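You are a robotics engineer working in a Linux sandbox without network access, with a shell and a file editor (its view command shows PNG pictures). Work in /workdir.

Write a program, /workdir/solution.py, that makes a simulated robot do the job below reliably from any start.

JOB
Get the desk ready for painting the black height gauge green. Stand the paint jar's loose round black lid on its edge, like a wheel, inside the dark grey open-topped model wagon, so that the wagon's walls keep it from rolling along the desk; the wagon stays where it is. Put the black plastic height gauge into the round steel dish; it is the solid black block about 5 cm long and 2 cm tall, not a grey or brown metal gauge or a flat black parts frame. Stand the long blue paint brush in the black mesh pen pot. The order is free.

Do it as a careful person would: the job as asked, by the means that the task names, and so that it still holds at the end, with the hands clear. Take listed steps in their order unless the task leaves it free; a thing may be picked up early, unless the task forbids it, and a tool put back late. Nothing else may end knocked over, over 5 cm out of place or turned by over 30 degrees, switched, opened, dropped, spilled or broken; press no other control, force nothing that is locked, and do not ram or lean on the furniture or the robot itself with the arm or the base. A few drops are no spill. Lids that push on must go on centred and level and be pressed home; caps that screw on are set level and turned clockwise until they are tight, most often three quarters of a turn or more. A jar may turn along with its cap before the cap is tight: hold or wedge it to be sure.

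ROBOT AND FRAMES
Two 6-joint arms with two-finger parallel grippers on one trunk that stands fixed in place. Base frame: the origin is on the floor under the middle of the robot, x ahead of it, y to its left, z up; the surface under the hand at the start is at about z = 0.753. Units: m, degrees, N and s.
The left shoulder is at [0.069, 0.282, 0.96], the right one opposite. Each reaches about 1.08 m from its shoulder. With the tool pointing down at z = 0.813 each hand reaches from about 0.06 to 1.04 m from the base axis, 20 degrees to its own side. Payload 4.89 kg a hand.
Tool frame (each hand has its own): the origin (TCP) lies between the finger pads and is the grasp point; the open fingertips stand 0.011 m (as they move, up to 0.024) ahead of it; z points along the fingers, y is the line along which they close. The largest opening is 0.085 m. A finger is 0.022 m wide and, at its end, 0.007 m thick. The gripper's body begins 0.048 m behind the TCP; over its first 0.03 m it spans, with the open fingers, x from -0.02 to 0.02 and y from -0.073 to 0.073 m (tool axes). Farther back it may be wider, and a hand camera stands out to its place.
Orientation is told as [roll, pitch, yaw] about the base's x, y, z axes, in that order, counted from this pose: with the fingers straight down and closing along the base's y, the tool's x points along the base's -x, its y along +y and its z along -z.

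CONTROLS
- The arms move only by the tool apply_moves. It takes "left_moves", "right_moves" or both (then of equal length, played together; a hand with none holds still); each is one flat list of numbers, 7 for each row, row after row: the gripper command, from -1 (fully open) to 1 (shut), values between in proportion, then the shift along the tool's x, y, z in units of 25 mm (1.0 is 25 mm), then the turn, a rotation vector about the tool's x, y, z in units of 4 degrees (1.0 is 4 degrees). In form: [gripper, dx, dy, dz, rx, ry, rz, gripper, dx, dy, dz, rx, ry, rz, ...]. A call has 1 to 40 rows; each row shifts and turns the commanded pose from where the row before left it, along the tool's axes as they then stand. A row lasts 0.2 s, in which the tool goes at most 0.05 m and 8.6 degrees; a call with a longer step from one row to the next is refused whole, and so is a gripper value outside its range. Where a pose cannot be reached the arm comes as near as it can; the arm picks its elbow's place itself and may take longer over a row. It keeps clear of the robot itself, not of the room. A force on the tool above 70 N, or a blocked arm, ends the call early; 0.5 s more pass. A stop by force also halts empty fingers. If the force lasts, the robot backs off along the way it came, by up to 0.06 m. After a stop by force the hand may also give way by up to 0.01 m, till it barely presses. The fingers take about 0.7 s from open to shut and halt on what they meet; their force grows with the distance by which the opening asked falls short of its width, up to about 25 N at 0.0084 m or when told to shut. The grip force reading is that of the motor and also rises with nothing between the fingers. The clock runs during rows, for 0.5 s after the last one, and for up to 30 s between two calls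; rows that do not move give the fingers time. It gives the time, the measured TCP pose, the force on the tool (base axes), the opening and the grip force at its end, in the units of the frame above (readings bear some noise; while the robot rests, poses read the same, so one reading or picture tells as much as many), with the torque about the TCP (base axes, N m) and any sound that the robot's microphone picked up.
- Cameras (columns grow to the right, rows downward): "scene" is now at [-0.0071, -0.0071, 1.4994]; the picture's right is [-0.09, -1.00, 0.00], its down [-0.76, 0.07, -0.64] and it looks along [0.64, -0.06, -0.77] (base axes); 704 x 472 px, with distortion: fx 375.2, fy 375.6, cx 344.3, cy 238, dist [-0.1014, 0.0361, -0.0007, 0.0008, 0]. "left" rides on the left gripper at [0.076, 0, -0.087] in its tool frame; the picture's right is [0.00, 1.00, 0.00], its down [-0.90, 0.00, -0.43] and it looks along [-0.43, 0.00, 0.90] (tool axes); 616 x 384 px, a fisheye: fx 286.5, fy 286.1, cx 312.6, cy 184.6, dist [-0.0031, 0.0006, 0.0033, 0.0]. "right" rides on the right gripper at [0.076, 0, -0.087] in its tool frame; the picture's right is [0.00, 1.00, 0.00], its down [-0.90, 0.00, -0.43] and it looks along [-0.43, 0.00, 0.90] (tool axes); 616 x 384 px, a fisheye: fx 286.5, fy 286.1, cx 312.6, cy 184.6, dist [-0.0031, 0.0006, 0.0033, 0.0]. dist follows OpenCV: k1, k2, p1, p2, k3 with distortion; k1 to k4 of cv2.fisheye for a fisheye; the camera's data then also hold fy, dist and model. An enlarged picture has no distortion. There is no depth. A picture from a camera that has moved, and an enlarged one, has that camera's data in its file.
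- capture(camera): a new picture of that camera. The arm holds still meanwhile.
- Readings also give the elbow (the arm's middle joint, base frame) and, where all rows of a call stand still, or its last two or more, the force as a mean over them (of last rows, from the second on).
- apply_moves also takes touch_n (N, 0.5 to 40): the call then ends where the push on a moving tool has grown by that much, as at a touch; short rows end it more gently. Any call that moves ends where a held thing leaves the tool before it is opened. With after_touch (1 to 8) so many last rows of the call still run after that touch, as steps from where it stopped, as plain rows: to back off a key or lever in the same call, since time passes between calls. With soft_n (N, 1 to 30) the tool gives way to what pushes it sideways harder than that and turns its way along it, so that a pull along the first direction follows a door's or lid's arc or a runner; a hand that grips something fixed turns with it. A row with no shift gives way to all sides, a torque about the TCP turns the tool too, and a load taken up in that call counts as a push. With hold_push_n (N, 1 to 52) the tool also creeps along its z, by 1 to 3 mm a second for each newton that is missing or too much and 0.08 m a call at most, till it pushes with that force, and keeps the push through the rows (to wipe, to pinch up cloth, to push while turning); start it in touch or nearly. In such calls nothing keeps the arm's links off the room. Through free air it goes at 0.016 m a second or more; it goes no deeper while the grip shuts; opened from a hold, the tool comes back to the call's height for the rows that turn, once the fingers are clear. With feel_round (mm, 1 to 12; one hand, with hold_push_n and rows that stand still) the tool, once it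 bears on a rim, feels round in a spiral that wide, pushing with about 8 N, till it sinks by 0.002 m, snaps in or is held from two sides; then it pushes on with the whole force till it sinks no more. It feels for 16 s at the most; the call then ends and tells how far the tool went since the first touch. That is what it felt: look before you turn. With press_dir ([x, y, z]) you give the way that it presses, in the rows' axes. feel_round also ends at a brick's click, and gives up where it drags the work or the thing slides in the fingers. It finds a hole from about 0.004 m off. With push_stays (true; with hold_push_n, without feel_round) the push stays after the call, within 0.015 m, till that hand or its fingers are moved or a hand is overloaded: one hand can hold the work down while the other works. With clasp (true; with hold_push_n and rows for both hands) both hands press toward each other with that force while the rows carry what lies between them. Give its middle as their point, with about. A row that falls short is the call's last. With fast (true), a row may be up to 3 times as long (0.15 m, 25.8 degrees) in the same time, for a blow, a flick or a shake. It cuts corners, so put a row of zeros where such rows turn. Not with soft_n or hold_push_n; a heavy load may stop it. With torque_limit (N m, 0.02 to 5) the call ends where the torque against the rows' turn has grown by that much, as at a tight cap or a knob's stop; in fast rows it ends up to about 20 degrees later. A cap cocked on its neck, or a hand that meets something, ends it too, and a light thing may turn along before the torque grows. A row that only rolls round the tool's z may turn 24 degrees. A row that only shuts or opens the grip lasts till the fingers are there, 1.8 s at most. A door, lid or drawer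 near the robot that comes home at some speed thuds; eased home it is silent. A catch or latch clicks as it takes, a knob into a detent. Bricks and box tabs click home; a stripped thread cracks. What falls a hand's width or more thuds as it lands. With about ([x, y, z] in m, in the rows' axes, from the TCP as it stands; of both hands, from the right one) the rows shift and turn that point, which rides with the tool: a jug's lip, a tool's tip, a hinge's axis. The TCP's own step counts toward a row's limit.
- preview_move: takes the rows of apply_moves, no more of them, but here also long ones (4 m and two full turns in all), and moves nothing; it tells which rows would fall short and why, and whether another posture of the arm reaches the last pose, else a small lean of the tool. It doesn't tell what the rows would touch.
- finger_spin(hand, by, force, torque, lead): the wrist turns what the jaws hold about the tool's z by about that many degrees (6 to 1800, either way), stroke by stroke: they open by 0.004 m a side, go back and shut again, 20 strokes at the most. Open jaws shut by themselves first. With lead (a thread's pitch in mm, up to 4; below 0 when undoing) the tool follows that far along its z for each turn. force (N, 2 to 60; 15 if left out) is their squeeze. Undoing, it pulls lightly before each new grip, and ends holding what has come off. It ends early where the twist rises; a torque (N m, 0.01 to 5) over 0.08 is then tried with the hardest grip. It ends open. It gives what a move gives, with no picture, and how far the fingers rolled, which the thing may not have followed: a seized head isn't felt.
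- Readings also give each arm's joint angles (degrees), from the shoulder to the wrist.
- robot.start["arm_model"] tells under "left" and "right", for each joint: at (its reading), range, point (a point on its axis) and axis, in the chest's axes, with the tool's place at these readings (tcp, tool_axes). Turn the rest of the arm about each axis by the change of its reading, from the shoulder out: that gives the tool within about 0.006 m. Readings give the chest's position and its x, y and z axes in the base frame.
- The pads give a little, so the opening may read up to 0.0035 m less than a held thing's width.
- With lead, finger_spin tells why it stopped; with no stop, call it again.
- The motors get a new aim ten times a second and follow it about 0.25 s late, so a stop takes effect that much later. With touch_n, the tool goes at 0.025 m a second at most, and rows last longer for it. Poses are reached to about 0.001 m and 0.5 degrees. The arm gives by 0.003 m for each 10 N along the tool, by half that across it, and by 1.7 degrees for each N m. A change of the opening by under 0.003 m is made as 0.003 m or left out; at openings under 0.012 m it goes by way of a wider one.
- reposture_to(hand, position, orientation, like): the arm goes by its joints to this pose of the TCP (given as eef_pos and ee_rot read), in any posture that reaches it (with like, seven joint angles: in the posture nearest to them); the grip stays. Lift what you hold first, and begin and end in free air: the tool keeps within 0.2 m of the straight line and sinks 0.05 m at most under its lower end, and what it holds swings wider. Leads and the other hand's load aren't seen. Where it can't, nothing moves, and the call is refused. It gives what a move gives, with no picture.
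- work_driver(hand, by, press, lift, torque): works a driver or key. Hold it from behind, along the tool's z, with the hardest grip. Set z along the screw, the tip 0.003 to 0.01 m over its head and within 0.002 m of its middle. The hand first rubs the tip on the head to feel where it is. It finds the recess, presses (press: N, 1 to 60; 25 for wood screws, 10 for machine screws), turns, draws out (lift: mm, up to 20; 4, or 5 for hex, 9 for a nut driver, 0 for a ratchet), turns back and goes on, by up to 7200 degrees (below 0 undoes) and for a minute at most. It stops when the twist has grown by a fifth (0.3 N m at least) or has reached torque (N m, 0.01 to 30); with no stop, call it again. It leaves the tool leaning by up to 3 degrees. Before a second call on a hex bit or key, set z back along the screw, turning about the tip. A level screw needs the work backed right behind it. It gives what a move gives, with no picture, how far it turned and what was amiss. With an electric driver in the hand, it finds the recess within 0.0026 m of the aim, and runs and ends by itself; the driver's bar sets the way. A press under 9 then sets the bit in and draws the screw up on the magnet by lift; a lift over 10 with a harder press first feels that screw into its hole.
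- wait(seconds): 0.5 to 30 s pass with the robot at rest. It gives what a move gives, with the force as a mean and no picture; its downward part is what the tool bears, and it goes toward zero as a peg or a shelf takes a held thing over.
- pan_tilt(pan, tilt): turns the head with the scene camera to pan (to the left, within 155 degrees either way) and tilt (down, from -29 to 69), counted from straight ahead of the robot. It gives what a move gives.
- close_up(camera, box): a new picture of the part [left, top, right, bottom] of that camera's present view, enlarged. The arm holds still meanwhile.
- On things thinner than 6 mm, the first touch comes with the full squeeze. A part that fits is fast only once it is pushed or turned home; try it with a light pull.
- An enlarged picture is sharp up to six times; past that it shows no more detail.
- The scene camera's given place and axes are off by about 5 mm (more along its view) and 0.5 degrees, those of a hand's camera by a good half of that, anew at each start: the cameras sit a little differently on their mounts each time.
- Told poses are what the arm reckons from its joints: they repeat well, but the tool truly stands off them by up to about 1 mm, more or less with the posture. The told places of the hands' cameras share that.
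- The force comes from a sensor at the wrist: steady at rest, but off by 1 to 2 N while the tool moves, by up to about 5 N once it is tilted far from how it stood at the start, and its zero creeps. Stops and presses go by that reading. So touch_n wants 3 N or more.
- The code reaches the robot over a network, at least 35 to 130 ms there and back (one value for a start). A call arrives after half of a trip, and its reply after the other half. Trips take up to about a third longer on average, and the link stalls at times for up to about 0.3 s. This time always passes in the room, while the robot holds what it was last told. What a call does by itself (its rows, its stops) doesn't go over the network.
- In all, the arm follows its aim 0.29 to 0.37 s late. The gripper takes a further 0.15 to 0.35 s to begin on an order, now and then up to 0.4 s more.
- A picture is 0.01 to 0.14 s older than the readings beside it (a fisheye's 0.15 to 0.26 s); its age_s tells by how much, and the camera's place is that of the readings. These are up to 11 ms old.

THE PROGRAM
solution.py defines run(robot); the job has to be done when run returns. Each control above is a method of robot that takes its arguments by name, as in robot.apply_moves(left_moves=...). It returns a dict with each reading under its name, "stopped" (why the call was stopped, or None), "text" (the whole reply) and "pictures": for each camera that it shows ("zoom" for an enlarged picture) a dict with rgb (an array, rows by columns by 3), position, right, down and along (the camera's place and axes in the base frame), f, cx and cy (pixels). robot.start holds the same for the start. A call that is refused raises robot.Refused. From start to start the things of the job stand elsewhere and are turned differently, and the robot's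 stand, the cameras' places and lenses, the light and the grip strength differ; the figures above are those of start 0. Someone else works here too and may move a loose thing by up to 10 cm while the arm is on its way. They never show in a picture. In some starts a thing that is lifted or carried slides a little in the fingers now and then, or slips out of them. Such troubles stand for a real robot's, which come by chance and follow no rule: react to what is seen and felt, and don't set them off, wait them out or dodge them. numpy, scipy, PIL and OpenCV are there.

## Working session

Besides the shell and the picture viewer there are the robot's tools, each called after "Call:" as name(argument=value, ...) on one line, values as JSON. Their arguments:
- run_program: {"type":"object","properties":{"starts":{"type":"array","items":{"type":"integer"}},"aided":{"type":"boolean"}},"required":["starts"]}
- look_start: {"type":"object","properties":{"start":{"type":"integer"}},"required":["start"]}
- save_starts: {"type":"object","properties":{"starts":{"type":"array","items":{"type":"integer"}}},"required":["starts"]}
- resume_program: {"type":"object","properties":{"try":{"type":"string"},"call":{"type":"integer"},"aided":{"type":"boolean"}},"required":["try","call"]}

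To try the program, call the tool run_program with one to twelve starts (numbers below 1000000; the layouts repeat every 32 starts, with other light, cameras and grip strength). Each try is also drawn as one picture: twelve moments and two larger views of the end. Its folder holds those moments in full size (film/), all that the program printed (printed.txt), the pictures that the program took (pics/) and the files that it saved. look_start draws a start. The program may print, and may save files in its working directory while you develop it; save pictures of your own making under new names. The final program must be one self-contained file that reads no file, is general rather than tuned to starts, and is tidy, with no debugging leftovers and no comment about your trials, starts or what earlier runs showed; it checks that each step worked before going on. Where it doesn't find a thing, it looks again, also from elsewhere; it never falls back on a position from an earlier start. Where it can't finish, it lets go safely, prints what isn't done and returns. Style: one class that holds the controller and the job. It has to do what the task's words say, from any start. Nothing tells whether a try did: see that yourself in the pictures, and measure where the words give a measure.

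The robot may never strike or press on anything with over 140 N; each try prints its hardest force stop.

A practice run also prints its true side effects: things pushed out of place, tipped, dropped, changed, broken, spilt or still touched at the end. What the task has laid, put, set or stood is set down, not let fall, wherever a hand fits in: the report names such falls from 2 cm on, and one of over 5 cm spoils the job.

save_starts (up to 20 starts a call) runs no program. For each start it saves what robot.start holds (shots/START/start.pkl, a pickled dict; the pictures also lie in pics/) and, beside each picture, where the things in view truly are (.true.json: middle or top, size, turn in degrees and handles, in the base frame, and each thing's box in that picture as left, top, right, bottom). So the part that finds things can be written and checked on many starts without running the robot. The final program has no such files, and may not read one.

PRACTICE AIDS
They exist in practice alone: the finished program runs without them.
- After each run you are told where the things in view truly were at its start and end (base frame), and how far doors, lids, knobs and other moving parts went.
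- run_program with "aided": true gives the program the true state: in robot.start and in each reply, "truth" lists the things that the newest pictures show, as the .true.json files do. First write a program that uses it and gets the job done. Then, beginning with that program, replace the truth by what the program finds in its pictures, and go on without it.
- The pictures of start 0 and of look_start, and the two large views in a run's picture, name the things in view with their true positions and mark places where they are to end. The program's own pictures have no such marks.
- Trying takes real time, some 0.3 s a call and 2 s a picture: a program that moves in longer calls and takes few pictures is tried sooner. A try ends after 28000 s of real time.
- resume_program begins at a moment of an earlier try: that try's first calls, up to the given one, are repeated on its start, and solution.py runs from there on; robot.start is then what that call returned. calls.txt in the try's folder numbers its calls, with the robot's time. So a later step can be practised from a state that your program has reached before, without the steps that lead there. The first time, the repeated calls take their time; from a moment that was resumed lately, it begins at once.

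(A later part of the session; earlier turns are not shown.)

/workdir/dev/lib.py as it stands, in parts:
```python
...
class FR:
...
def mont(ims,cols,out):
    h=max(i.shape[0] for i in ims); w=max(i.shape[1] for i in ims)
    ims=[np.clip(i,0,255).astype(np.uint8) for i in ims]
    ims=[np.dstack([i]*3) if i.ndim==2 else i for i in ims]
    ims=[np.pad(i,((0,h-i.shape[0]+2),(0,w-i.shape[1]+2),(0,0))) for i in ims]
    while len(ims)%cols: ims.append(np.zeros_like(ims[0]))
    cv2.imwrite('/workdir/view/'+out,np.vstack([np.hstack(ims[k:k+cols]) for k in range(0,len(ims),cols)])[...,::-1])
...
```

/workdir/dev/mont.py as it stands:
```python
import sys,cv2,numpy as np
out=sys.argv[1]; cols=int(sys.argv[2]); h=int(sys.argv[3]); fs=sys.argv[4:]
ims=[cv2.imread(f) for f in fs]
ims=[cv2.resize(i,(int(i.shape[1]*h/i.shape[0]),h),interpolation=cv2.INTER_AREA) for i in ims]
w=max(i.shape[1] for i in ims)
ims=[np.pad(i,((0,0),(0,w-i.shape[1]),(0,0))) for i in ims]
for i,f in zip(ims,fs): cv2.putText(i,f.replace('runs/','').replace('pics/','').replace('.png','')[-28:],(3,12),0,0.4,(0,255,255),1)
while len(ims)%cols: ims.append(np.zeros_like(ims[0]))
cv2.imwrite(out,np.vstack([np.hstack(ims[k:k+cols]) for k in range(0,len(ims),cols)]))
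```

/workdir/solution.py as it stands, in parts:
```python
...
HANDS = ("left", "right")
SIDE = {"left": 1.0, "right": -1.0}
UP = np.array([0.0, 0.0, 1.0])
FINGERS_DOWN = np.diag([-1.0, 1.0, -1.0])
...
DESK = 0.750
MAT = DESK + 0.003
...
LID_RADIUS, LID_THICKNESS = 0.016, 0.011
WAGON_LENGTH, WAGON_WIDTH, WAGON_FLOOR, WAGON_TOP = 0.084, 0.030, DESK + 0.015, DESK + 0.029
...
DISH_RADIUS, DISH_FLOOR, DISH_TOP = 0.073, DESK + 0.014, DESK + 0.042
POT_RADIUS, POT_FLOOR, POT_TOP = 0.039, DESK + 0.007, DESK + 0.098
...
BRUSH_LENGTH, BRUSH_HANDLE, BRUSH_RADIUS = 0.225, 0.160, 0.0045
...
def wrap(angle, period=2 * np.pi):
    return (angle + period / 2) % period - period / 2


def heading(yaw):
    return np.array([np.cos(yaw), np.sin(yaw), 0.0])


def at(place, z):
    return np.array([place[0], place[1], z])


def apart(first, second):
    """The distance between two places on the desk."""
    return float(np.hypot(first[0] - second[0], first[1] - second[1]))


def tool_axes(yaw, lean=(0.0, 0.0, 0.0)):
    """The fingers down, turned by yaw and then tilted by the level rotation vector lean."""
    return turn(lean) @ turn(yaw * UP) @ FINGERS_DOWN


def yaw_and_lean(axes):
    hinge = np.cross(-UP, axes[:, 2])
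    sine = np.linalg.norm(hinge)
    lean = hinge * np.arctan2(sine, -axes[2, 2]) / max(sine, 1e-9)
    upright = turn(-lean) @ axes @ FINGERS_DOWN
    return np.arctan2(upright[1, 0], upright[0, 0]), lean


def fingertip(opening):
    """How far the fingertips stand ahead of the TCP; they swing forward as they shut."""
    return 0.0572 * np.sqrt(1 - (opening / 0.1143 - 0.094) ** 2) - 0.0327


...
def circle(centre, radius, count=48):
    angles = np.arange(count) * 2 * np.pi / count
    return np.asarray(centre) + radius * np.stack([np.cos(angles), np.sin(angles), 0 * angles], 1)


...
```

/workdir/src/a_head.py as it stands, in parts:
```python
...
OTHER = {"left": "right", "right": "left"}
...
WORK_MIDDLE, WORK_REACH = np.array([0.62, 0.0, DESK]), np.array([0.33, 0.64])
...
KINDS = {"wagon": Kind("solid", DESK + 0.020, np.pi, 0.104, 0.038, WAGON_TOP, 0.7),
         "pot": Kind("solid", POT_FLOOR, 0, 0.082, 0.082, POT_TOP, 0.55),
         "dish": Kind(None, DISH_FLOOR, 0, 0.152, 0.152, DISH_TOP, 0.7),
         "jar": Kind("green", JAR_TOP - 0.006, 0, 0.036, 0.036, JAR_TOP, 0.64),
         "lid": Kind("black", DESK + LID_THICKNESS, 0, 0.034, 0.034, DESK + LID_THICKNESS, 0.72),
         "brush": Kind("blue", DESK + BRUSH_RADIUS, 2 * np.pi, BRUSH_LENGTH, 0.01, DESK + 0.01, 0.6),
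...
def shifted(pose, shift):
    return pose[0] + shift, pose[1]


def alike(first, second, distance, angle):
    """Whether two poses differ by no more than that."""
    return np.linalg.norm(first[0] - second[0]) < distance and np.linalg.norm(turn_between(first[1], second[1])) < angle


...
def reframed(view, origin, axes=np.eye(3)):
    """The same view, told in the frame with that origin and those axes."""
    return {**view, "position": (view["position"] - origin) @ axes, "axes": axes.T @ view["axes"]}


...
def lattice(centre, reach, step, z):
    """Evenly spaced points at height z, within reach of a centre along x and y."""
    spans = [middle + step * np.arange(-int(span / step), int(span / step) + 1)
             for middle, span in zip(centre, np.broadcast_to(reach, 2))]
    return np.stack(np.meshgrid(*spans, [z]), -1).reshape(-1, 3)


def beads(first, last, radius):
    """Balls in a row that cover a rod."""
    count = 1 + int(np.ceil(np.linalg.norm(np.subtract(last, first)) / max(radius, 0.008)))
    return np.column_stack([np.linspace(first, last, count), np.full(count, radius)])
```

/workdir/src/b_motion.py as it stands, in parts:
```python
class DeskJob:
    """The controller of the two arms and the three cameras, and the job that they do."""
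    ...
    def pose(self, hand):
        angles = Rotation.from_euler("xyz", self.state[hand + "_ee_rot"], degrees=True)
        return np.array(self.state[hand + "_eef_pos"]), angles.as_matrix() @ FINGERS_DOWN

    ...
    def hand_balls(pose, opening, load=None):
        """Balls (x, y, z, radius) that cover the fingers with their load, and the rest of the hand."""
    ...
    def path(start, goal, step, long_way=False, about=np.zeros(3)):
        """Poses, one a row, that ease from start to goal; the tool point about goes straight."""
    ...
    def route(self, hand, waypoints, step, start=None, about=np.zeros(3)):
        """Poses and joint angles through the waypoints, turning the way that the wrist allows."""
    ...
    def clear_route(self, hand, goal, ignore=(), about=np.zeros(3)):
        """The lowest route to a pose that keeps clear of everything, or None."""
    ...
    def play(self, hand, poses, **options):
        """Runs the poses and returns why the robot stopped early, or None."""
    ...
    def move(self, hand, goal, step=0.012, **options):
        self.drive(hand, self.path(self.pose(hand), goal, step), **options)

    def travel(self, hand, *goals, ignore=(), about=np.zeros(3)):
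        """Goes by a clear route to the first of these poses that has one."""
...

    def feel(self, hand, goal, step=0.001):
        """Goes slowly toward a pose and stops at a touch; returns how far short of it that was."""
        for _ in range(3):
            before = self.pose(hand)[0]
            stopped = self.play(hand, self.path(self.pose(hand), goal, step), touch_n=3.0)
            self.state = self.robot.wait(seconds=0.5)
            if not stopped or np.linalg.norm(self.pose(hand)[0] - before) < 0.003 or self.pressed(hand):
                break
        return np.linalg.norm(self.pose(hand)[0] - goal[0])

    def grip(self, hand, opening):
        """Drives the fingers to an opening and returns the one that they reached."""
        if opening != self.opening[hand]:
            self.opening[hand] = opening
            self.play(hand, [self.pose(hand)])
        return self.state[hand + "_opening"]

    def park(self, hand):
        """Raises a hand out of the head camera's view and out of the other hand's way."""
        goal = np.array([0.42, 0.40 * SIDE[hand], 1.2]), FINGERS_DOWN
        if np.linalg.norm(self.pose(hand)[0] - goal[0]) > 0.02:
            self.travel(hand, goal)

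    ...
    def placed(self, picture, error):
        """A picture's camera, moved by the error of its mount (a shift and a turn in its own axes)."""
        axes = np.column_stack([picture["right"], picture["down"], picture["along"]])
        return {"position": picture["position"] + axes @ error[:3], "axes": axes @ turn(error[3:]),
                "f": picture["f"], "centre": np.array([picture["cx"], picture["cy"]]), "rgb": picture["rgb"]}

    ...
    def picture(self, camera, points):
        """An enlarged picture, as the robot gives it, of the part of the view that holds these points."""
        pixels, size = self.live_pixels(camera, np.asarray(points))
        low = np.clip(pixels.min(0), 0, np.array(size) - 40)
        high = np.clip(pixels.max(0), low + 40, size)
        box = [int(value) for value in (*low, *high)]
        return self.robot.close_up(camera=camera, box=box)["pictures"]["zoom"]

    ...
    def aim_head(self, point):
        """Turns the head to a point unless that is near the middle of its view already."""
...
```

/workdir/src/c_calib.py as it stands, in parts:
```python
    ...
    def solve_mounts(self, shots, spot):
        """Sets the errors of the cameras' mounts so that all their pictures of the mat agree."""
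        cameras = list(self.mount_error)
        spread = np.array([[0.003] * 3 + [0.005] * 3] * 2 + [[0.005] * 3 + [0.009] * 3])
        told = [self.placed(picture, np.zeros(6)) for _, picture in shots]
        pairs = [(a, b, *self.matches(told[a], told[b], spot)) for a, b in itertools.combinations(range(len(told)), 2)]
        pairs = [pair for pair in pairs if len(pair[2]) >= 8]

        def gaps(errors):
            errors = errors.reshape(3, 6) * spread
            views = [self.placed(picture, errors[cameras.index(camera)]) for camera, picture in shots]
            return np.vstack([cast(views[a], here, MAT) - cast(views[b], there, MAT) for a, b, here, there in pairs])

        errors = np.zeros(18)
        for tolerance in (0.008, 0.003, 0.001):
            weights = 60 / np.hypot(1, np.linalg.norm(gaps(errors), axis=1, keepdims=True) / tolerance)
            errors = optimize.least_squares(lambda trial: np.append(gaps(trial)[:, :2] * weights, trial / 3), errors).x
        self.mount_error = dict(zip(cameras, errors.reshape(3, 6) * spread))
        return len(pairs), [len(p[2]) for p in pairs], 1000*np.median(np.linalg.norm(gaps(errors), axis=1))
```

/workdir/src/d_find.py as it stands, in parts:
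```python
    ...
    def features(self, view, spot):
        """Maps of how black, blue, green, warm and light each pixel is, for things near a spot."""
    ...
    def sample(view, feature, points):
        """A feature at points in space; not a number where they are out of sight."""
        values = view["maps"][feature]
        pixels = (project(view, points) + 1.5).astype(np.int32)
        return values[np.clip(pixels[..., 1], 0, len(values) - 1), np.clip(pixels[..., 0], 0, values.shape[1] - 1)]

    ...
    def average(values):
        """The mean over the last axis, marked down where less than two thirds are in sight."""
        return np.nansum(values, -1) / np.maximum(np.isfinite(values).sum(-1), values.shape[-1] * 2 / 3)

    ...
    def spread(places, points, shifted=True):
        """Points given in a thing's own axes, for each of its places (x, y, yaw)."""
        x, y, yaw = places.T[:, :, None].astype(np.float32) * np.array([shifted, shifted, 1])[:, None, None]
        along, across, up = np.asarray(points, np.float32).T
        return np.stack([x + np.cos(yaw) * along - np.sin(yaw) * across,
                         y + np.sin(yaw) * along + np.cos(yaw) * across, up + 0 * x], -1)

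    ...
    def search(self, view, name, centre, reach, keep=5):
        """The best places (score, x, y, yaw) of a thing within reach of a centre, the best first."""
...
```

```bash
cd /workdir && python3 - <<'E'
s=open('/workdir/src/b_motion.py').read()
i=s.index('    def feel('); k=s.index('    def grip')
s=s[:i]+'''    def feel(self, hand, goal, slack, step=0.001):
        """Goes slowly toward a pose until it touches something, and tells how far short it stopped.
        A touch more than slack short of the pose counts only if it comes twice at the same place."""
        short = np.inf
        while True:
            stopped = self.play(hand, self.path(self.pose(hand), goal, step), touch_n=3.0)
            before, short = short, np.linalg.norm(self.pose(hand)[0] - goal[0])
            if not stopped or short < slack or before - short < 0.002:
                return short

'''+s[k:]
open('/workdir/src/b_motion.py','w').write(s)
s=open('/workdir/src/c_calib.py').read()
s=s.replace("        return len(pairs), [len(p[2]) for p in pairs], 1000*np.median(np.linalg.norm(gaps(errors), axis=1))\n",'''
    def calibrate(self):
        """Shows the barest part of the mat to all three cameras, to learn how they sit on their mounts."""
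        view, step = self.tile(WORK_MIDDLE, 0.28), 0.005
        grid = lattice(WORK_MIDDLE, 0.3, step, MAT)
        bare = (self.sample(view, "warm", grid) < 0.12) & (self.sample(view, "solid", grid) < 0.5)
        room = step * ndimage.distance_transform_edt(np.pad(bare.reshape(int(np.sqrt(len(grid))), -1), 1))[1:-1, 1:-1].ravel()
        spot = grid[np.argmax(np.minimum(room, 0.07) - 0.1 * np.abs(grid - WORK_MIDDLE).sum(1))]
        shots = [("scene", self.picture("scene", circle(spot, 0.12)))]
        for hand in HANDS:
            for yaw, height in ((-1.2, 0.12), (0.0, 0.2), (1.2, 0.12)):
                self.travel(hand, *[(spot + (height + more) * UP, tool_axes(yaw)) for more in (0, 0.05)])
                shots.append((hand, self.picture(hand, circle(spot, 0.09))))
            self.park(hand)
        self.solve_mounts(shots, spot)
''')
open('/workdir/src/c_calib.py','w').write(s)
E
cat > src/e_look.py <<'E'
    def note(self, name, place):
        """Remembers a thing's place, and upright cylinders that cover it."""
        kind = KINDS[name]
        middle, half = at(place, kind.top), heading(place[2]) * (kind.length - kind.width) / 2
        self.places[name], self.covers[name] = np.array(place), beads(middle - half, middle + half, kind.width / 2)

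    def forget(self, name):
        self.covers.pop(name, None)

    def spot(self, view, name, centre, reach):
        """The best match (score, x, y, yaw) of a thing in a view that is no part of another, or None."""
        others = self.posts(ignore=(name, "dish", "brush"))
        for match in self.search(view, name, centre, reach):
            if match[0] >= KINDS[name].least and (np.linalg.norm(others[:, :2] - match[1:3], axis=1) > others[:, 3]).all():
                return match
        return None

    def measure(self, camera, name, reaches=(0.025, 0.12)):
        """Looks for a thing round its last place and notes where it is; tells whether it was seen."""
        centre = at(self.places[name], KINDS[name].z)
        for reach in reaches:
            view = self.view(camera, circle(centre, KINDS[name].length / 2 + reach + 0.015))
            match = self.spot(view, name, centre, reach)
            if match:
                self.note(name, match[1:])
                if apart(match[1:3], centre) < 0.025:
                    return True
                return self.measure(camera, name, reaches[:1])
        return False

    def tile(self, centre, reach):
        """The head's view of a part of the desk, taken anew once an arm has moved."""
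        key = (*centre, reach)
        if key not in self.tiles:
            self.tiles[key] = self.view("scene", lattice(centre, reach, reach, DESK))
        return self.tiles[key]

    def scan(self, name):
        """Searches the desk with the head, part by part from a thing's last place outward."""
        reach, step = (0.17, 0.25) if name == "gauge" else (0.3, 0.36)
        centres = lattice(WORK_MIDDLE + [step / 2 if name == "gauge" else 0, 0, 0], WORK_REACH - 0.05, step, DESK)
        best = None
        for centre in sorted(centres, key=lambda centre: apart(centre, self.places.get(name, WORK_MIDDLE + [0.1, -0.1, 0]))):
            low = np.maximum(centre[:2] - reach, WORK_MIDDLE[:2] - WORK_REACH)
            high = np.minimum(centre[:2] + reach, WORK_MIDDLE[:2] + WORK_REACH)
            match = self.spot(self.tile(centre, reach), name, (low + high) / 2, (high - low) / 2)
            best = max(best or (0,), match or (0,))
            if best[0] > 0.85:
                break
        if best[0]:
            self.note(name, best[1:])
        return bool(best[0]) and self.measure("scene", name, (0.025,))

    def sweep(self, name):
        """Searches the desk with the hand cameras, for a thing that the head does not see."""
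        for centre in sorted(lattice(WORK_MIDDLE, WORK_REACH - 0.15, 0.15 * np.sqrt(2), DESK),
                             key=lambda centre: apart(centre, self.places.get(name, WORK_MIDDLE))):
            hand = "left" if centre[1] > 0 else "right"
            self.park(OTHER[hand])
            self.travel(hand, (centre + [0.06, 0, 0.26], FINGERS_DOWN))
            match = self.spot(self.view(hand, circle(centre, 0.24)), name, centre, 0.17)
            if match:
                self.note(name, match[1:])
                if self.measure(hand, name, (0.025,)):
                    return True
        return False

    def survey(self, names, needed):
        """Finds these things anew; the needed ones are also sought from elsewhere."""
        self.stand_back()
        for name in names:
            self.forget(name)
        missing = [name for name in names if not self.scan(name)]
        for name in missing:
            self.forget(name)
            if name in needed and not self.sweep(name):
                raise RuntimeError(f"the {name} is not to be seen")
        self.front = min([self.front] + [self.places[name][0] for name in self.covers])

    def stand_back(self):
        for hand in sorted(HANDS, key=lambda hand: -self.pose(hand)[0][2]):
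            self.park(hand)
        self.aim_head(WORK_MIDDLE - [0.09, 0, 0])

E
cat > src/f_job.py <<'E'
    # ---------------------------------------------------------------- picking and setting down

    def choose(self, hand, poses, ignore=(), margin=0.01):
        """The first of these poses that the arm reaches with a margin to spare, or else the roomiest."""
        posts = self.posts(ignore)
        gaps = np.array([self.gap(*self.hand_balls(pose, self.opening[hand], self.load[hand]), posts) for pose in poses])
        for index in np.argsort(-np.minimum(gaps, margin), kind="stable"):
            if gaps[index] > 0.003 and self.route(hand, [shifted(poses[index], 0.08 * UP), poses[index]], 0.045):
                return poses[index]
        raise RuntimeError(f"the {hand} hand has no room to work")

    def yaws(self, hand, yaw, step):
        """All yaws that differ from the given one by whole steps, the nearest to the hand's own first."""
        own = yaw_and_lean(self.pose(hand)[1])[0]
        return sorted(yaw + np.arange(0, 2 * np.pi - 1e-6, step), key=lambda yaw: abs(wrap(yaw - own)) + abs(wrap(yaw)) / 2)

    def line_up(self, hand, name, poses, height):
        """Brings a hand over the best of a thing's poses, and returns that pose. The hand first
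        stands a little to one side to measure the thing, and follows it if it has been moved."""
        goal = self.choose(hand, poses(), (name,))
        for _ in range(5):
            looks = [shifted(goal, (height + more) * UP - back * goal[1][:, 0])
                     for more in (0.01, 0.04, 0.08) for back in (0.035, 0.0)]
            self.travel(hand, *looks)
            if not self.measure(hand, name):
                raise RuntimeError(f"the {name} is no longer where it was")
            last, goal = goal, self.choose(hand, poses(), (name,))
            if alike(last, goal, 0.015, 0.3):
                self.travel(hand, shifted(goal, height * UP))
                return goal
        raise RuntimeError(f"the {name} does not stay in one place")

    def check_grip(self, hand, name, widths):
        if not widths[0] < self.state[hand + "_opening"] < widths[1]:
            raise RuntimeError(f"the {name} is not properly in the {hand} hand")

    def pick(self, hand, name, poses, opening, widths, load):
        """Grips a thing from above and lifts it a little; load gives its balls for the grasp's pose."""
        self.grip(hand, opening)
        grasp = self.line_up(hand, name, poses, KINDS[name].top - DESK + 0.012)
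        if self.feel(hand, grasp, 0.003, step=0.002) > 0.003:
            raise RuntimeError(f"the fingers met something on the way down to the {name}")
        self.move(hand, shifted(self.pose(hand), (grasp[0] - self.pose(hand)[0]) * [1, 1, 0]))
        self.grip(hand, 0.0)
        self.check_grip(hand, name, widths)
        balls = self.covers.pop(name)
        balls[:, 2] = KINDS[name].top - balls[:, 3].clip(0, (KINDS[name].top - DESK) / 2)
        self.hold(hand, balls, DESK if name != "gauge" else MAT)
        self.move(hand, shifted(self.pose(hand), 0.015 * UP), step=0.005)
        self.check_grip(hand, name, widths)

    def hold(self, hand, balls, floor):
        """Notes the balls that cover what a hand has gripped, and the TCP's height over its foot."""
        place, axes = self.pose(hand)
        self.load[hand] = np.column_stack([(balls[:, :3] - place) @ axes, balls[:, 3]])
        self.resting[hand] = place[2] - floor

    def set_down(self, hand, goal, early):
        """Lowers the load until it stands, which may be up to early above the pose."""
        self.move(hand, shifted(goal, (early + 0.003) * UP), step=0.005, touch_n=6.0)
        if self.feel(hand, shifted(goal, -0.008 * UP), 0.011) > 0.008 + early:
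            raise RuntimeError(f"the {hand} hand's load met something too early")

    def release(self, hand, spare):
        """Opens the fingers by that much and draws them straight back."""
        self.grip(hand, self.state[hand + "_opening"] + spare)
        self.load[hand] = None
        self.back_off(hand, 0.05)

    def back_off(self, hand, distance):
        place, axes = self.pose(hand)
        self.move(hand, (place - distance * axes[:, 2], axes), step=0.008)

    def put_aside(self, hand):
        """Sets what a hand holds down on a free part of the desk."""
        place = self.pose(hand)[0]
        spots = lattice((self.front + 0.12, 0.15 * SIDE[hand]), (0.06, 0.3), 0.03, DESK + self.resting[hand])
        poses = [(spot, tool_axes(yaw)) for spot in sorted(spots, key=lambda spot: apart(spot, place))
                 for yaw in self.yaws(hand, np.pi / 2, np.pi)]
        posts = self.posts()
        posts[:, 3] += np.where(posts[:, 2] >= POT_TOP, 0.07, 0.02)
        poses.sort(key=lambda pose: -min(self.gap(*self.hand_balls(pose, 0.03, self.load[hand]), posts), 0.003))
        goal = self.choose(hand, poses[:12])
        self.travel(hand, shifted(goal, 0.03 * UP))
        self.set_down(hand, goal, 0.02)
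        self.release(hand, 0.014)

    def recover(self):
        """Frees both hands after a mishap, setting down whatever they still hold."""
        self.state = self.robot.wait(seconds=1.0)
        for hand in sorted(HANDS, key=lambda hand: self.load[hand] is not None):
            if self.load[hand] is not None and self.state[hand + "_opening"] > 0.002:
                self.move(hand, shifted(self.pose(hand), 0.03 * UP))
                self.put_aside(hand)
            elif self.pose(hand)[0][2] < 1.0:
                self.release(hand, 0.01 if self.opening[hand] == 0 else 0.0)
            self.load[hand] = None
            self.park(hand)

    # ---------------------------------------------------------------- the lid

    def meeting(self, giver):
        """The poses, in a V, in which one hand holds the lid by its rim and the other by its faces."""
        taker, posts = OTHER[giver], self.posts()
        options = []
        for z, azimuth in itertools.product((0.075, 0.09, 0.12, 0.16), (0.0, -0.4, 0.4)):
            side = heading(azimuth + SIDE[giver] * np.pi / 2)
            giving, taking = -(side + UP) / np.sqrt(2), (side - UP) / np.sqrt(2)
            for spot in lattice((self.front + 0.12, 0.0), (0.04, 0.2), 0.04, DESK + z):
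                give = (spot - giving * (fingertip(2 * LID_RADIUS) - 0.0045),
                        np.column_stack([taking, np.cross(giving, taking), giving]))
                take = (spot - taking * (fingertip(LID_THICKNESS) + 0.002),
                        np.column_stack([-heading(azimuth), np.cross(taking, -heading(azimuth)), taking]))
                gap = min(self.gap(*self.hand_balls(pose, 0.05), posts) for pose in (give, take))
                below = (np.linalg.norm(posts[:, :2] - spot[:2], axis=1) - posts[:, 3]).min()
                cost = 4 * z + 0.1 * abs(azimuth) + 0.3 * apart(spot, self.places["wagon"]) - 2 * min(below, 0.05)
                if gap > 0.004:
                    options.append((cost - 10 * min(gap, 0.012), give, take))
        for _, give, take in sorted(options, key=lambda option: option[0]):
            if self.clear_route(giver, give) and self.clear_route(taker, shifted(take, 0.12 * UP - 0.08 * take[1][:, 2])):
                return give, take
        raise RuntimeError("there is no room to pass the lid from hand to hand")

    def pass_lid(self, giver):
        """Passes the lid to the other hand, which then holds it on edge."""
        taker = OTHER[giver]
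        give, take = self.meeting(giver)
        self.grip(taker, 0.03)
        self.travel(giver, give)
        self.travel(taker, shifted(take, -0.05 * take[1][:, 2]))
        self.check_grip(giver, "lid", (0.027, 0.036))
        self.move(taker, shifted(take, -0.022 * take[1][:, 2]), step=0.008)
        if self.feel(taker, take, 0.002, step=0.002) > 0.003:
            raise RuntimeError("the fingers met the lid's rim")
        self.grip(taker, 0.0)
        self.check_grip(taker, "lid", (0.006, 0.016))
        self.resting[taker] = fingertip(LID_THICKNESS) + 0.002 + LID_RADIUS
        self.load[taker] = np.array([[0, 0, self.resting[taker] - LID_RADIUS, LID_RADIUS]])
        self.release(giver, 0.018)
        self.check_grip(taker, "lid", (0.006, 0.016))
        self.park(giver)

    def stow_lid(self):
        giver = "right" if self.places["lid"][1] < self.places["wagon"][1] else "left"
        taker = OTHER[giver]

        def grasps():
            place = at(self.places["lid"], DESK + 0.001 + fingertip(2 * LID_RADIUS))
            return [(place, tool_axes(-SIDE[giver] * yaw)) for yaw in np.radians([60, 90, 30, 0, 120, -30, -60])]

        def seats():
            place = at(self.places["wagon"], WAGON_FLOOR + self.resting[taker])
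            return [(place, tool_axes(yaw)) for yaw in self.yaws(taker, self.places["wagon"][2], np.pi)]

        self.pick(giver, "lid", grasps, 0.052, (0.027, 0.036), None)
        self.pass_lid(giver)
        seat = self.line_up(taker, "wagon", seats, WAGON_TOP - WAGON_FLOOR + 0.012)
        self.check_grip(taker, "lid", (0.006, 0.016))
        self.set_down(taker, seat, 0.009)
        self.release(taker, 0.014)
        self.note_stowed(taker, "lid")

    # ---------------------------------------------------------------- the gauge

    def stow_gauge(self):
        hand = "right" if self.places["gauge"][1] + self.places["dish"][1] < 0.2 else "left"

        def grasps():
            place = at(self.places["gauge"], MAT + 0.003 + fingertip(0.016))
            return [(place, tool_axes(yaw)) for yaw in self.yaws(hand, self.places["gauge"][2], np.pi)]

        def seats():
            middle = at(self.places["dish"], DISH_FLOOR + self.resting[hand])
            return [(middle + 0.03 * heading(bearing), tool_axes(yaw)) for bearing in bearings
                    for yaw in self.yaws(hand, bearing + np.pi / 2, np.pi)]

        bearings = self.bare_bearings()
        self.pick(hand, "gauge", grasps, 0.038, (0.006, 0.026), None)
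        seat = self.line_up(hand, "dish", seats, DISH_TOP - DISH_FLOOR + 0.012)
        self.check_grip(hand, "gauge", (0.006, 0.026))
        self.set_down(hand, seat, 0.012)
        self.release(hand, 0.012)
        self.note_stowed(hand, "gauge")

    def bare_bearings(self):
        """The bearings from the dish's middle, those first where no small parts lie on its floor."""
        middle = at(self.places["dish"], DISH_FLOOR)
        view = self.view("scene", circle(middle, DISH_RADIUS))
        bearings = np.arange(24) * np.pi / 12
        places = np.array([[*(middle + 0.03 * heading(bearing))[:2], bearing] for bearing in bearings])
        parts = self.sample(view, "solid", self.spread(places, lattice((-0.008, 0), (0.018, 0.022), 0.001, DISH_FLOOR)))
        return bearings[np.argsort(self.average(parts))][:4]

    # ---------------------------------------------------------------- the brush

    def held_brush(self, hand):
        """The handle's end and the way to the bristles, in the tool's frame."""
        first, last = self.load[hand][[0, -1], :3]
        way = (last - first) / np.linalg.norm(last - first)
        return first - BRUSH_RADIUS * way, way

    def measure_held_brush(self, hand):
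        """Sees with the head how the brush sits between the fingers, as it may have slid or swung."""
        place, axes = self.pose(hand)
        end, way = self.held_brush(hand)
        view = self.view("scene", circle(place + axes @ (end + way * BRUSH_LENGTH / 2), 0.03)[::6, None] .repeat(2, 1).reshape(-1, 3)
                         + np.tile([0.14 * UP, -0.14 * UP], (8, 1)))
        plane = axes @ np.array([[1, 0, 0], [0, 0, -1], [0, 1, 0]])
        match = self.search(reframed(view, place - plane[:, 2] * (DESK + BRUSH_RADIUS), plane), "brush", (0, 0), 0.09, keep=3)
        if not match or match[0][0] < 0.5:
            raise RuntimeError("the brush is not to be seen in the hand")
        _, x, z, angle = match[0]
        half = (BRUSH_LENGTH / 2 - BRUSH_RADIUS) * np.array([np.cos(angle), 0, np.sin(angle)])
        self.load[hand] = beads(np.array([x, 0, z]) - half, np.array([x, 0, z]) + half, BRUSH_RADIUS)

    def stow_brush(self):
        hand = "left" if self.places["brush"][1] + self.places["pot"][1] > -0.2 else "right"

        def grasps():
            *_, yaw = place = self.places["brush"]
            end = at(place, DESK + 0.001 + fingertip(2 * BRUSH_RADIUS)) - heading(yaw) * BRUSH_LENGTH / 2
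            return [(end + length * heading(yaw), tool_axes(yaw + flip)) for flip in (np.pi, 0.0)
                    for length in (0.135, 0.125, 0.145, 0.155, 0.175, 0.185, 0.105, 0.085, 0.065, 0.045)]

        def seat(azimuth, lean=0.24):
            end, way = self.held_brush(hand)
            tilt = np.pi / 2 - lean + np.arctan2(way[2], way[0])
            axes = tool_axes(azimuth + np.pi, tilt * np.cross(heading(azimuth), UP))
            return at(self.places["pot"], POT_FLOOR) - 0.003 * heading(azimuth) - axes @ end, axes

        self.pick(hand, "brush", grasps, 0.03, (0.002, 0.014), None)
        end, way = self.held_brush(hand)
        if way[0] < 0 or end[0] > -0.12:
            self.put_aside(hand)
            raise RuntimeError("the brush lay too near to the pot to be gripped well")
        height = (POT_TOP - POT_FLOOR + 0.02) * UP
        sight = np.arctan2(self.places["pot"][1], self.places["pot"][0])
        for azimuth in sight - SIDE[hand] * np.radians([90, 65, 115, 45, -90, -115, -65]):
            goal = seat(azimuth)
            fits = self.gap(*self.hand_balls(goal, 0.03), self.posts()) > 0.005
            if fits and self.clear_route(hand, shifted(goal, height), about=end) and self.route(hand, [shifted(goal, height), goal], 0.045):
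                break
        else:
            raise RuntimeError("the arm cannot bring the brush over the pot")
        for _ in range(5):
            self.travel(hand, shifted(goal, height), about=self.held_brush(hand)[0])
            self.check_grip(hand, "brush", (0.002, 0.014))
            self.measure_held_brush(hand)
            if not self.measure("scene", "pot"):
                raise RuntimeError("the pot is no longer where it was")
            last, goal = goal, seat(azimuth)
            if alike(last, goal, 0.012, 0.1):
                break
        self.move(hand, shifted(goal, height))
        self.set_down(hand, goal, 0.012)
        self.release(hand, 0.025)
        self.note_stowed(hand, "brush")

    # ---------------------------------------------------------------- the whole job

    def note_stowed(self, hand, name):
        if name == "lid":
            self.covers["lid"] = np.array([[*at(self.places["wagon"], WAGON_FLOOR + 2 * LID_RADIUS), LID_RADIUS]])
        if name == "brush":
            place, axes = self.pose(hand)
            self.covers["brush"] = beads(at(self.places["pot"], 0.95), at(self.places["pot"] + 0.1 * axes[:, 2], 0.95), 0.02)

    def run(self):
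        self.survey(["wagon", "pot"], ())
        self.calibrate()
        steps = {"lid": ("wagon", self.stow_lid), "gauge": ("dish", self.stow_gauge), "brush": ("pot", self.stow_brush)}
        done = set()
        for name, (home, step) in steps.items():
            for _ in range(4):
                try:
                    self.survey([thing for thing in KINDS if thing not in done], (name, home))
                    step()
                    done.add(name)
                    break
                except RuntimeError as trouble:
                    print(f"Trying again: {trouble}.")
                    self.recover()
        self.stand_back()


def run(robot):
    DeskJob(robot).run()
E
cat > dev/hook.py <<'E'


# ---- development hook
import pickle, time, traceback
NAMES={'lid':'green paint lid','gauge':'black height gauge','wagon':'open wagon floor','pot':'pen pot','dish':'dish','jar':'green paint jar','brush':'art brush'}
def run(robot):
    T={}; data=[]; calls=[0]; t0=time.process_time()
    def upd(r):
        for t in r.get('truth',[]):
            n=t['name']; c=t.get('centre',t.get('top'))
            if n in T and n in NAMES.values():
                o=T[n].get('centre',T[n].get('top'))
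                if np.linalg.norm(np.subtract(c,o))>0.004 and not any(l is not None for l in j.load.values()): print('   ~ truth',n,o,'->',c,t.get('yaw'),t.get('tilt'))
            T[n]=t
    class Rb:
        def __getattr__(s,n):
            f=getattr(robot,n)
            if n in('start','Refused'): return f
            def g(**k):
                calls[0]+=1; r=f(**k); upd(r)
                if r.get('stopped') and 'as much as was asked' not in r['stopped']: print('   ! stopped',calls[0],r['stopped'][:200])
                return r
            return g
    j=DeskJob(Rb()); upd(robot.start)
    def wrapm(name,after):
        f=getattr(j,name)
        def g(*a,**k):
            r=f(*a,**k); after(r,*a,**k); return r
        setattr(j,name,g)
    def log(*a): print('[%d %.0fs]'%(calls[0],j.state['time_s']),*a)
    last={}
    def a_pic(r,cam,pts):
        last.update(cam=cam)
        data.append(dict(call=calls[0],cam=cam,pic={**r,'rgb':cv2.imencode('.jpg',r['rgb'],[1,97,cv2.IMWRITE_JPEG_SAMPLING_FACTOR,cv2.IMWRITE_JPEG_SAMPLING_FACTOR_444])[1]},pts=np.array(pts),state={k:v for k,v in j.state.items() if k not in('pictures','text')},err=dict(j.mount_error),
                         truth=dict(T),places=dict(j.places),covers=dict(j.covers),load=dict(j.load),stack=[f.name for f in traceback.extract_stack() if f.name not in('g','a_pic','run')][-5:]))
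    wrapm('picture',a_pic)
    def a_spot(r,view,name,centre,reach):
        if np.max(reach)>0.125 and last['cam']=='scene': return
        e=''
        if r and NAMES[name] in T:
            t=T[NAMES[name]]; c=t.get('centre',t.get('top')); e='err %+.1f %+.1f %+.0f'%((r[1]-c[0])*1e3,(r[2]-c[1])*1e3,np.degrees(wrap(r[3]-np.radians(t['yaw']),KINDS[name].period)) if KINDS[name].period else 0)
        log('see',last['cam'],name,'%.2f (%.3f %.3f %.0f)'%(*r[:3],np.degrees(r[3])) if r else None,e)
    wrapm('spot',a_spot)
    wrapm('grip',lambda r,h,o: o==0 and log('shut',h,r))
    wrapm('feel',lambda r,h,g,*a,**k: log('feel',h,'short %.1f'%(r*1e3),np.round(j.pose(h)[0],3)))
    wrapm('release',lambda r,h,s: log('released',h))
    wrapm('solve_mounts',lambda r,shots,spot: log('cal',np.round(spot,2),{k:np.round(v*1e3,1).tolist() for k,v in j.mount_error.items()}))
    wrapm('measure_held_brush',lambda r,h: log('held',*[np.round(v,3) for v in j.held_brush(h)]))
    def a_stow(r,h,name):
        home={'lid':'wagon','gauge':'dish','brush':'pot'}[name]
        j.picture(h,circle(at(j.places[home],0.78),0.08))
    wrapm('note_stowed',a_stow)
    try:
        j.run()
        for home,r,z in (('wagon',.07,.78),('dish',.09,.77),('pot',.16,.86)): j.picture('scene',circle(at(j.places[home],z),r))
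    except Exception: print(traceback.format_exc())
    log('end cpu %.0f'%(time.process_time()-t0))
    pickle.dump(data,open('views.pkl','wb'))
E
cat > build.sh <<'E'
#!/bin/bash
cd /workdir; cat src/*.py $1 > solution.py; python3 -m py_compile solution.py && wc solution.py
E
chmod +x build.sh; ./build.sh dev/hook.py
```

```text
 1077  6735 58838 solution.py
```

Call:
run_program(starts=[0], aided=true)

```text
start 0: the program ran to its end; ended at 187 s after 115 calls; force stops 0; side effects: none; picture: runs/006_start0/film.png
truly, at the start (base frame, m): green paint lid middle [0.382, 0.0, 0.755], turned -90.0 degrees; open wagon floor top [0.597, 0.081, 0.765], turned -3.0 degrees; black height gauge middle [0.72, -0.07, 0.763], turned 57.0 degrees; dish top [0.504, -0.324, 0.764], turned -31.0 degrees; art brush middle [0.475, 0.19, 0.755], turned -165.0 degrees; pen pot middle [0.517, 0.343, 0.799], turned -153.0 degrees; tweezers middle [0.703, 0.234, 0.757], turned -58.0 degrees; tweezers leg middle [0.705, 0.239, 0.757], turned to -0.0 degrees (shut 0.0, open 5.0); sprue offcut middle [0.502, -0.309, 0.765], turned -11.0 degrees; desk lamp head middle [0.966, 0.179, 1.17], turned to -0.0 degrees (shut -25.0, open 50.0); sprue offcut middle [0.505, -0.339, 0.765], turned 4.0 degrees; steel parts dish middle [0.504, -0.324, 0.771], turned -31.0 degrees; cross screwdriver middle [0.82, 0.41, 0.765], turned -4.0 degrees; open wagon middle [0.597, 0.081, 0.767], turned -3.0 degrees; model shunter middle [0.71, -0.535, 0.794], turned -90.0 degrees; small screwdriver middle [0.74, 0.555, 0.754], turned 28.0 degrees
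truly, at the end (base frame, m): green paint lid middle [0.597, 0.081, 0.781], turned -4.0 degrees; open wagon floor top [0.597, 0.081, 0.765], turned -3.0 degrees; black height gauge middle [0.473, -0.322, 0.774], turned 90.0 degrees; dish top [0.504, -0.324, 0.764], turned -31.0 degrees; art brush middle [0.53, 0.316, 0.847], turned -55.0 degrees; pen pot middle [0.517, 0.343, 0.799], turned -153.0 degrees; sprue offcut middle [0.505, -0.339, 0.765], turned 4.0 degrees
truly, parts that move: tweezers leg turns from 0 (shut) to 5 (open) degrees: -0 at the start, -0 to -0 on the way, -0 at the end; desk lamp head turns from -25 (shut) to 50 (open) degrees: -0 at the start, -0 to -0 on the way, -0 at the end; keyboard fn key slides from 0 (shut) to 4 (open) mm: -0 at the start, -0 to -0 on the way, -0 at the end; keyboard second alt key slides from 0 (shut) to 4 (open) mm: -0 at the start, -0 to -0 on the way, -0 at the end; speed knob turns from 0 (shut) to 270 (open) degrees: 0 at the start, 0 to 0 on the way, 0 at the end; ink pad lid turns from 0 (shut) to 178 (open) degrees: 178 at the start, 178 to 178 on the way, 178 at the end
[4 5s] see scene wagon 0.89 (0.603 0.085 177) err +5.7 +4.2 +0
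[7 5s] see scene pot 0.97 (0.521 0.349 0) err +3.6 +6.0 +0
[23 38s] cal [ 0.71 -0.16  0.75] {'left': [0.9, -1.9, 1.5, -0.7, -1.6, -0.4], 'right': [-0.6, -0.4, 1.1, 1.5, -1.5, -1.0], 'scene': [0.5, 0.7, -0.5, -2.6, 3.3, -1.3]}
[25 38s] see scene wagon 0.89 (0.596 0.082 177) err -1.3 +0.7 +0
[28 38s] see scene pot 0.94 (0.516 0.345 0) err -0.8 +1.7 +0
[29 38s] see scene dish 1.03 (0.504 -0.325 0) err +0.3 -1.0 +0
[30 38s] see scene jar 0.89 (0.400 -0.090 0) 
[31 38s] see scene lid 1.00 (0.380 0.001 0) err -1.6 +1.0 +0
[32 38s] see scene brush 0.92 (0.478 0.192 195) err +2.5 +2.2 -0
[34 38s] see scene gauge 0.90 (0.713 -0.071 56) err -7.4 -1.3 -1
[37 49s] see right lid 0.73 (0.382 0.000 0) err +0.2 +0.4 +0
[39 54s] feel right short 0.4 [0.382 0.    0.774]
[41 57s] shut right 0.0321
[47 73s] feel left short 0.4 [0.541 0.019 0.844]
[48 74s] shut left 0.0111
[50 78s] released right
[53 85s] see left wagon 0.88 (0.595 0.081 176) err -2.0 +0.2 -1
[56 92s] feel left short 9.2 [0.595 0.081 0.809]
[58 96s] released left
[64 100s] see scene pot 0.93 (0.516 0.345 0) err -0.8 +1.8 +0
[65 100s] see scene dish 1.01 (0.504 -0.325 0) err +0.1 -0.8 +0
[66 100s] see scene jar 0.90 (0.400 -0.089 0) err -1.5 +0.5 +0
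[67 100s] see scene brush 0.92 (0.478 0.192 195) err +2.6 +2.4 -0
[69 100s] see scene gauge 0.90 (0.713 -0.071 56) err -7.4 -1.4 -1
[73 110s] see right gauge 0.94 (0.719 -0.072 57) err -0.8 -1.5 -0
[75 116s] feel right short 1.0 [ 0.719 -0.071  0.78 ]
[77 119s] shut right 0.0165
[80 126s] see right dish 0.96 (0.505 -0.324 0) err +1.1 +0.0 +0
[83 133s] feel right short 9.6 [ 0.476 -0.324  0.794]
[85 137s] released right
[91 141s] see scene pot 0.94 (0.516 0.345 0) err -0.6 +1.6 +0
[92 141s] see scene dish 0.97 (0.504 -0.325 0) err +0.0 -0.7 +0
[93 141s] see scene jar 0.89 (0.401 -0.088 0) err -1.5 +0.5 +0
[94 141s] see scene brush 0.93 (0.478 0.192 195) err +2.6 +2.4 -0
[97 149s] see left brush 0.93 (0.475 0.190 195) err -0.1 +0.4 -0
[99 154s] feel left short 0.7 [0.453 0.184 0.775]
[101 157s] shut left 0.0093
[104 165s] held [-0.136  0.     0.022] [ 1.    0.   -0.03]
[105 165s] see scene pot 0.86 (0.516 0.345 0) err -0.6 +1.8 +0
[108 177s] feel left short 5.7 [0.524 0.334 0.891]
[110 181s] released left
[115 187s] end cpu 17
```

View /workdir/runs/006_start0/film.png

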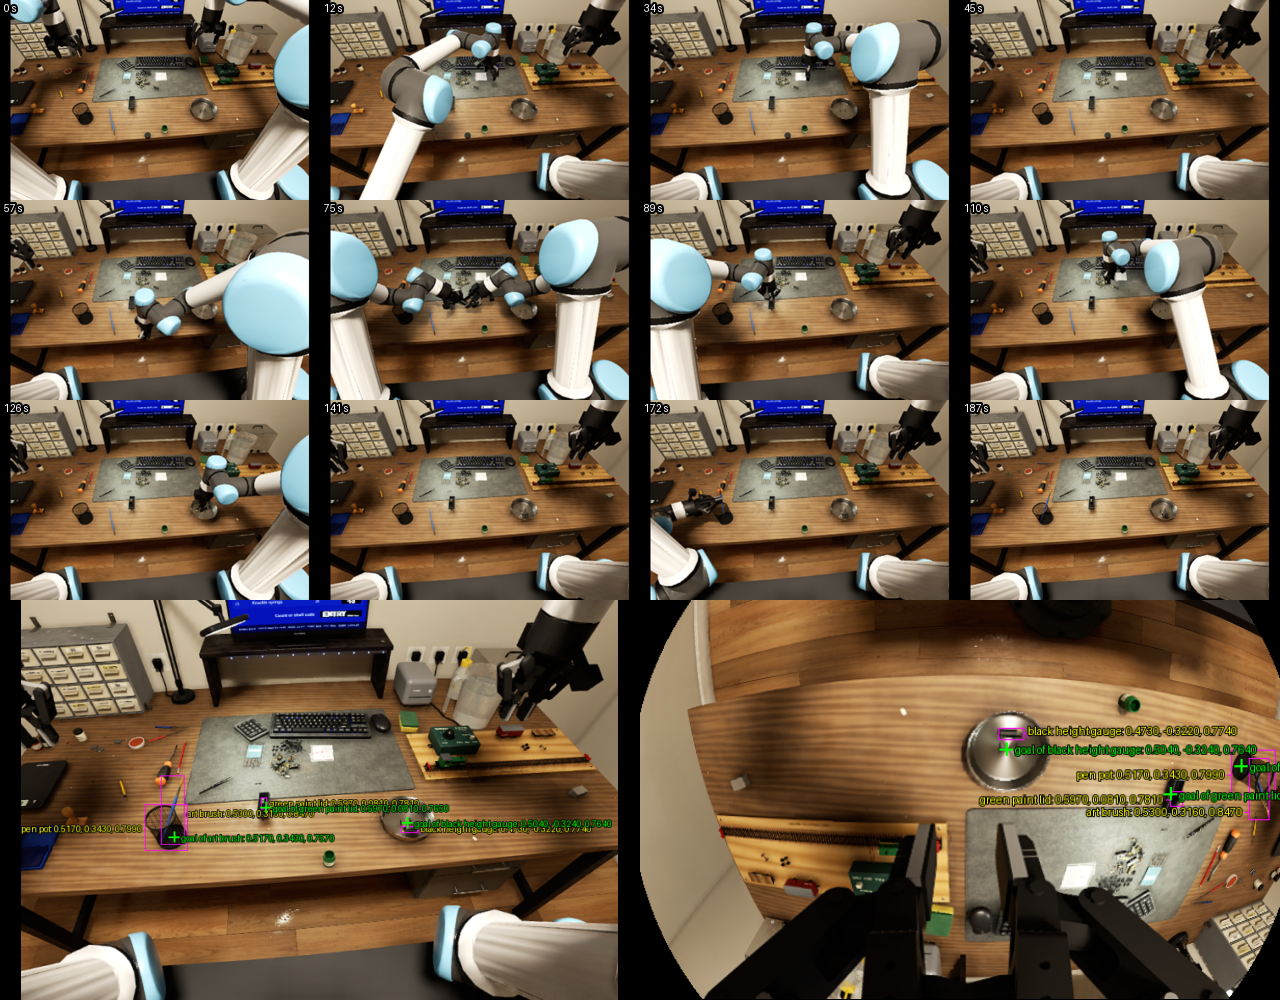

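```bash
cd /workdir && ls runs/006_start0 && python3 dev/mont.py view/a.png 5 330 $(ls runs/006_start0/pics/*zoom.png | awk -F/ '$4>="035"' | grep -E '/(037|053|059|070|073|080|086|097|104|105|111|113|114|115)_')
```

```text
calls.txt
film
film.png
pics
printed.txt
solution.py
views.pkl
```

View /workdir/view/a.png

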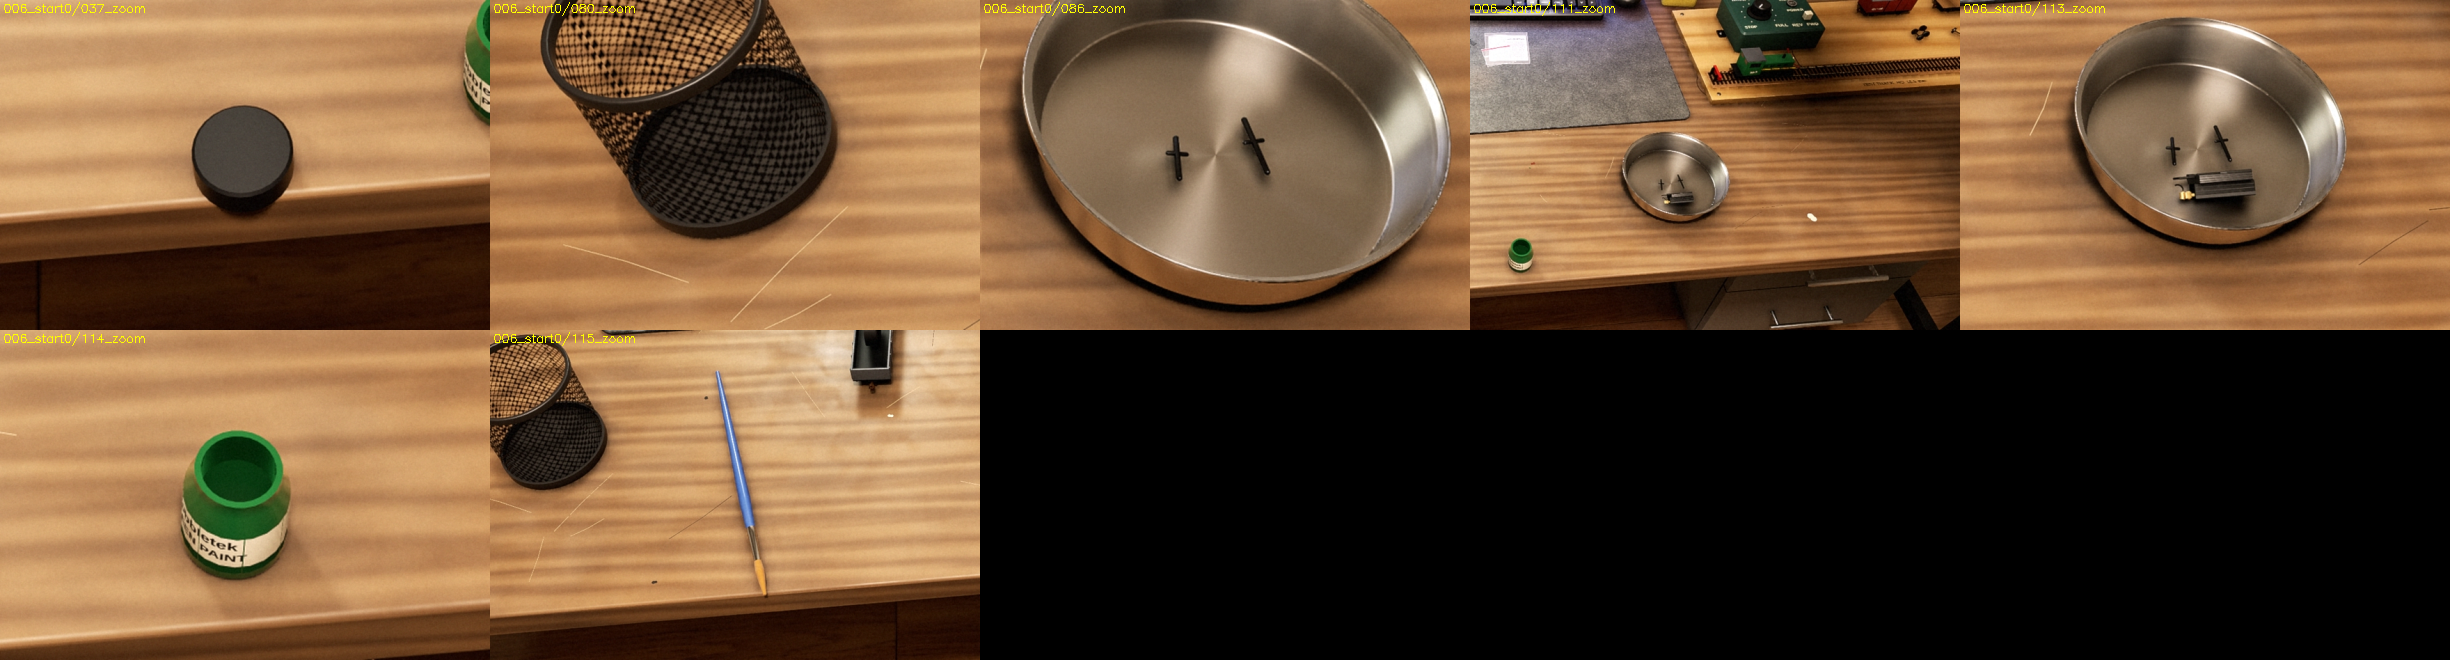

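```bash
cd /workdir && python3 - <<'E'
s=open('dev/hook.py').read()
s=s.replace("def run(robot):\n","LOG=open('log.txt','w')\ndef print(*a): LOG.write(' '.join(str(x) for x in a)+'\\n'); LOG.flush()\ndef run(robot):\n",1)
open('dev/hook.py','w').write(s)
E
cat >> dev/lib.py <<'E'
def load(d):
    data=pickle.load(open(d+'/views.pkl','rb'))
    for e in data: e['pic']['rgb']=cv2.imdecode(e['pic']['rgb'],1)
    return data
def job(e,n=0):
    j=DeskJob(FR(n)); j.state=e['state']; j.mount_error=e['err']; j.places=dict(e['places']); j.covers=dict(e['covers']); j.load=dict(e['load']); return j
def eview(e):
    j=job(e); v=j.placed(e['pic'],e['err'][e['cam']]); v['maps']=j.features(v,e['pts'].mean(0)); return j,v
def runs(pat):
    return sorted(glob.glob('/workdir/runs/'+pat),key=lambda d:(d.split('/')[-1][:3],int(d.split('start')[1])))
def label(im,t,h=330):
    im=cv2.resize(im,(int(im.shape[1]*h/im.shape[0]),h),interpolation=cv2.INTER_AREA); cv2.putText(im,t,(3,14),0,.5,(255,255,0)); return im
E
cat > dev/show.py <<'E'
from lib import *
# show.py runpattern selector(calls list or function name in stack) cols [height]
ims=[]
for d in runs(sys.argv[1]):
    for e in load(d):
        sel=sys.argv[2].split(',')
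        if str(e['call']) in sel or any(s in e['stack'] for s in sel) or ('end' in sel and e['stack'][-1:]!=['view'] and not set(e['stack'])&{'calibrate','a_stow'}):
            ims.append(label(e['pic']['rgb'],d.split('/')[-1][-8:]+' %d'%e['call'],int(sys.argv[4]) if len(sys.argv)>4 else 330))
mont(ims,int(sys.argv[3]),'a.png')
E
./build.sh dev/hook.py
```

```text
 1079  6745 58934 solution.py
```

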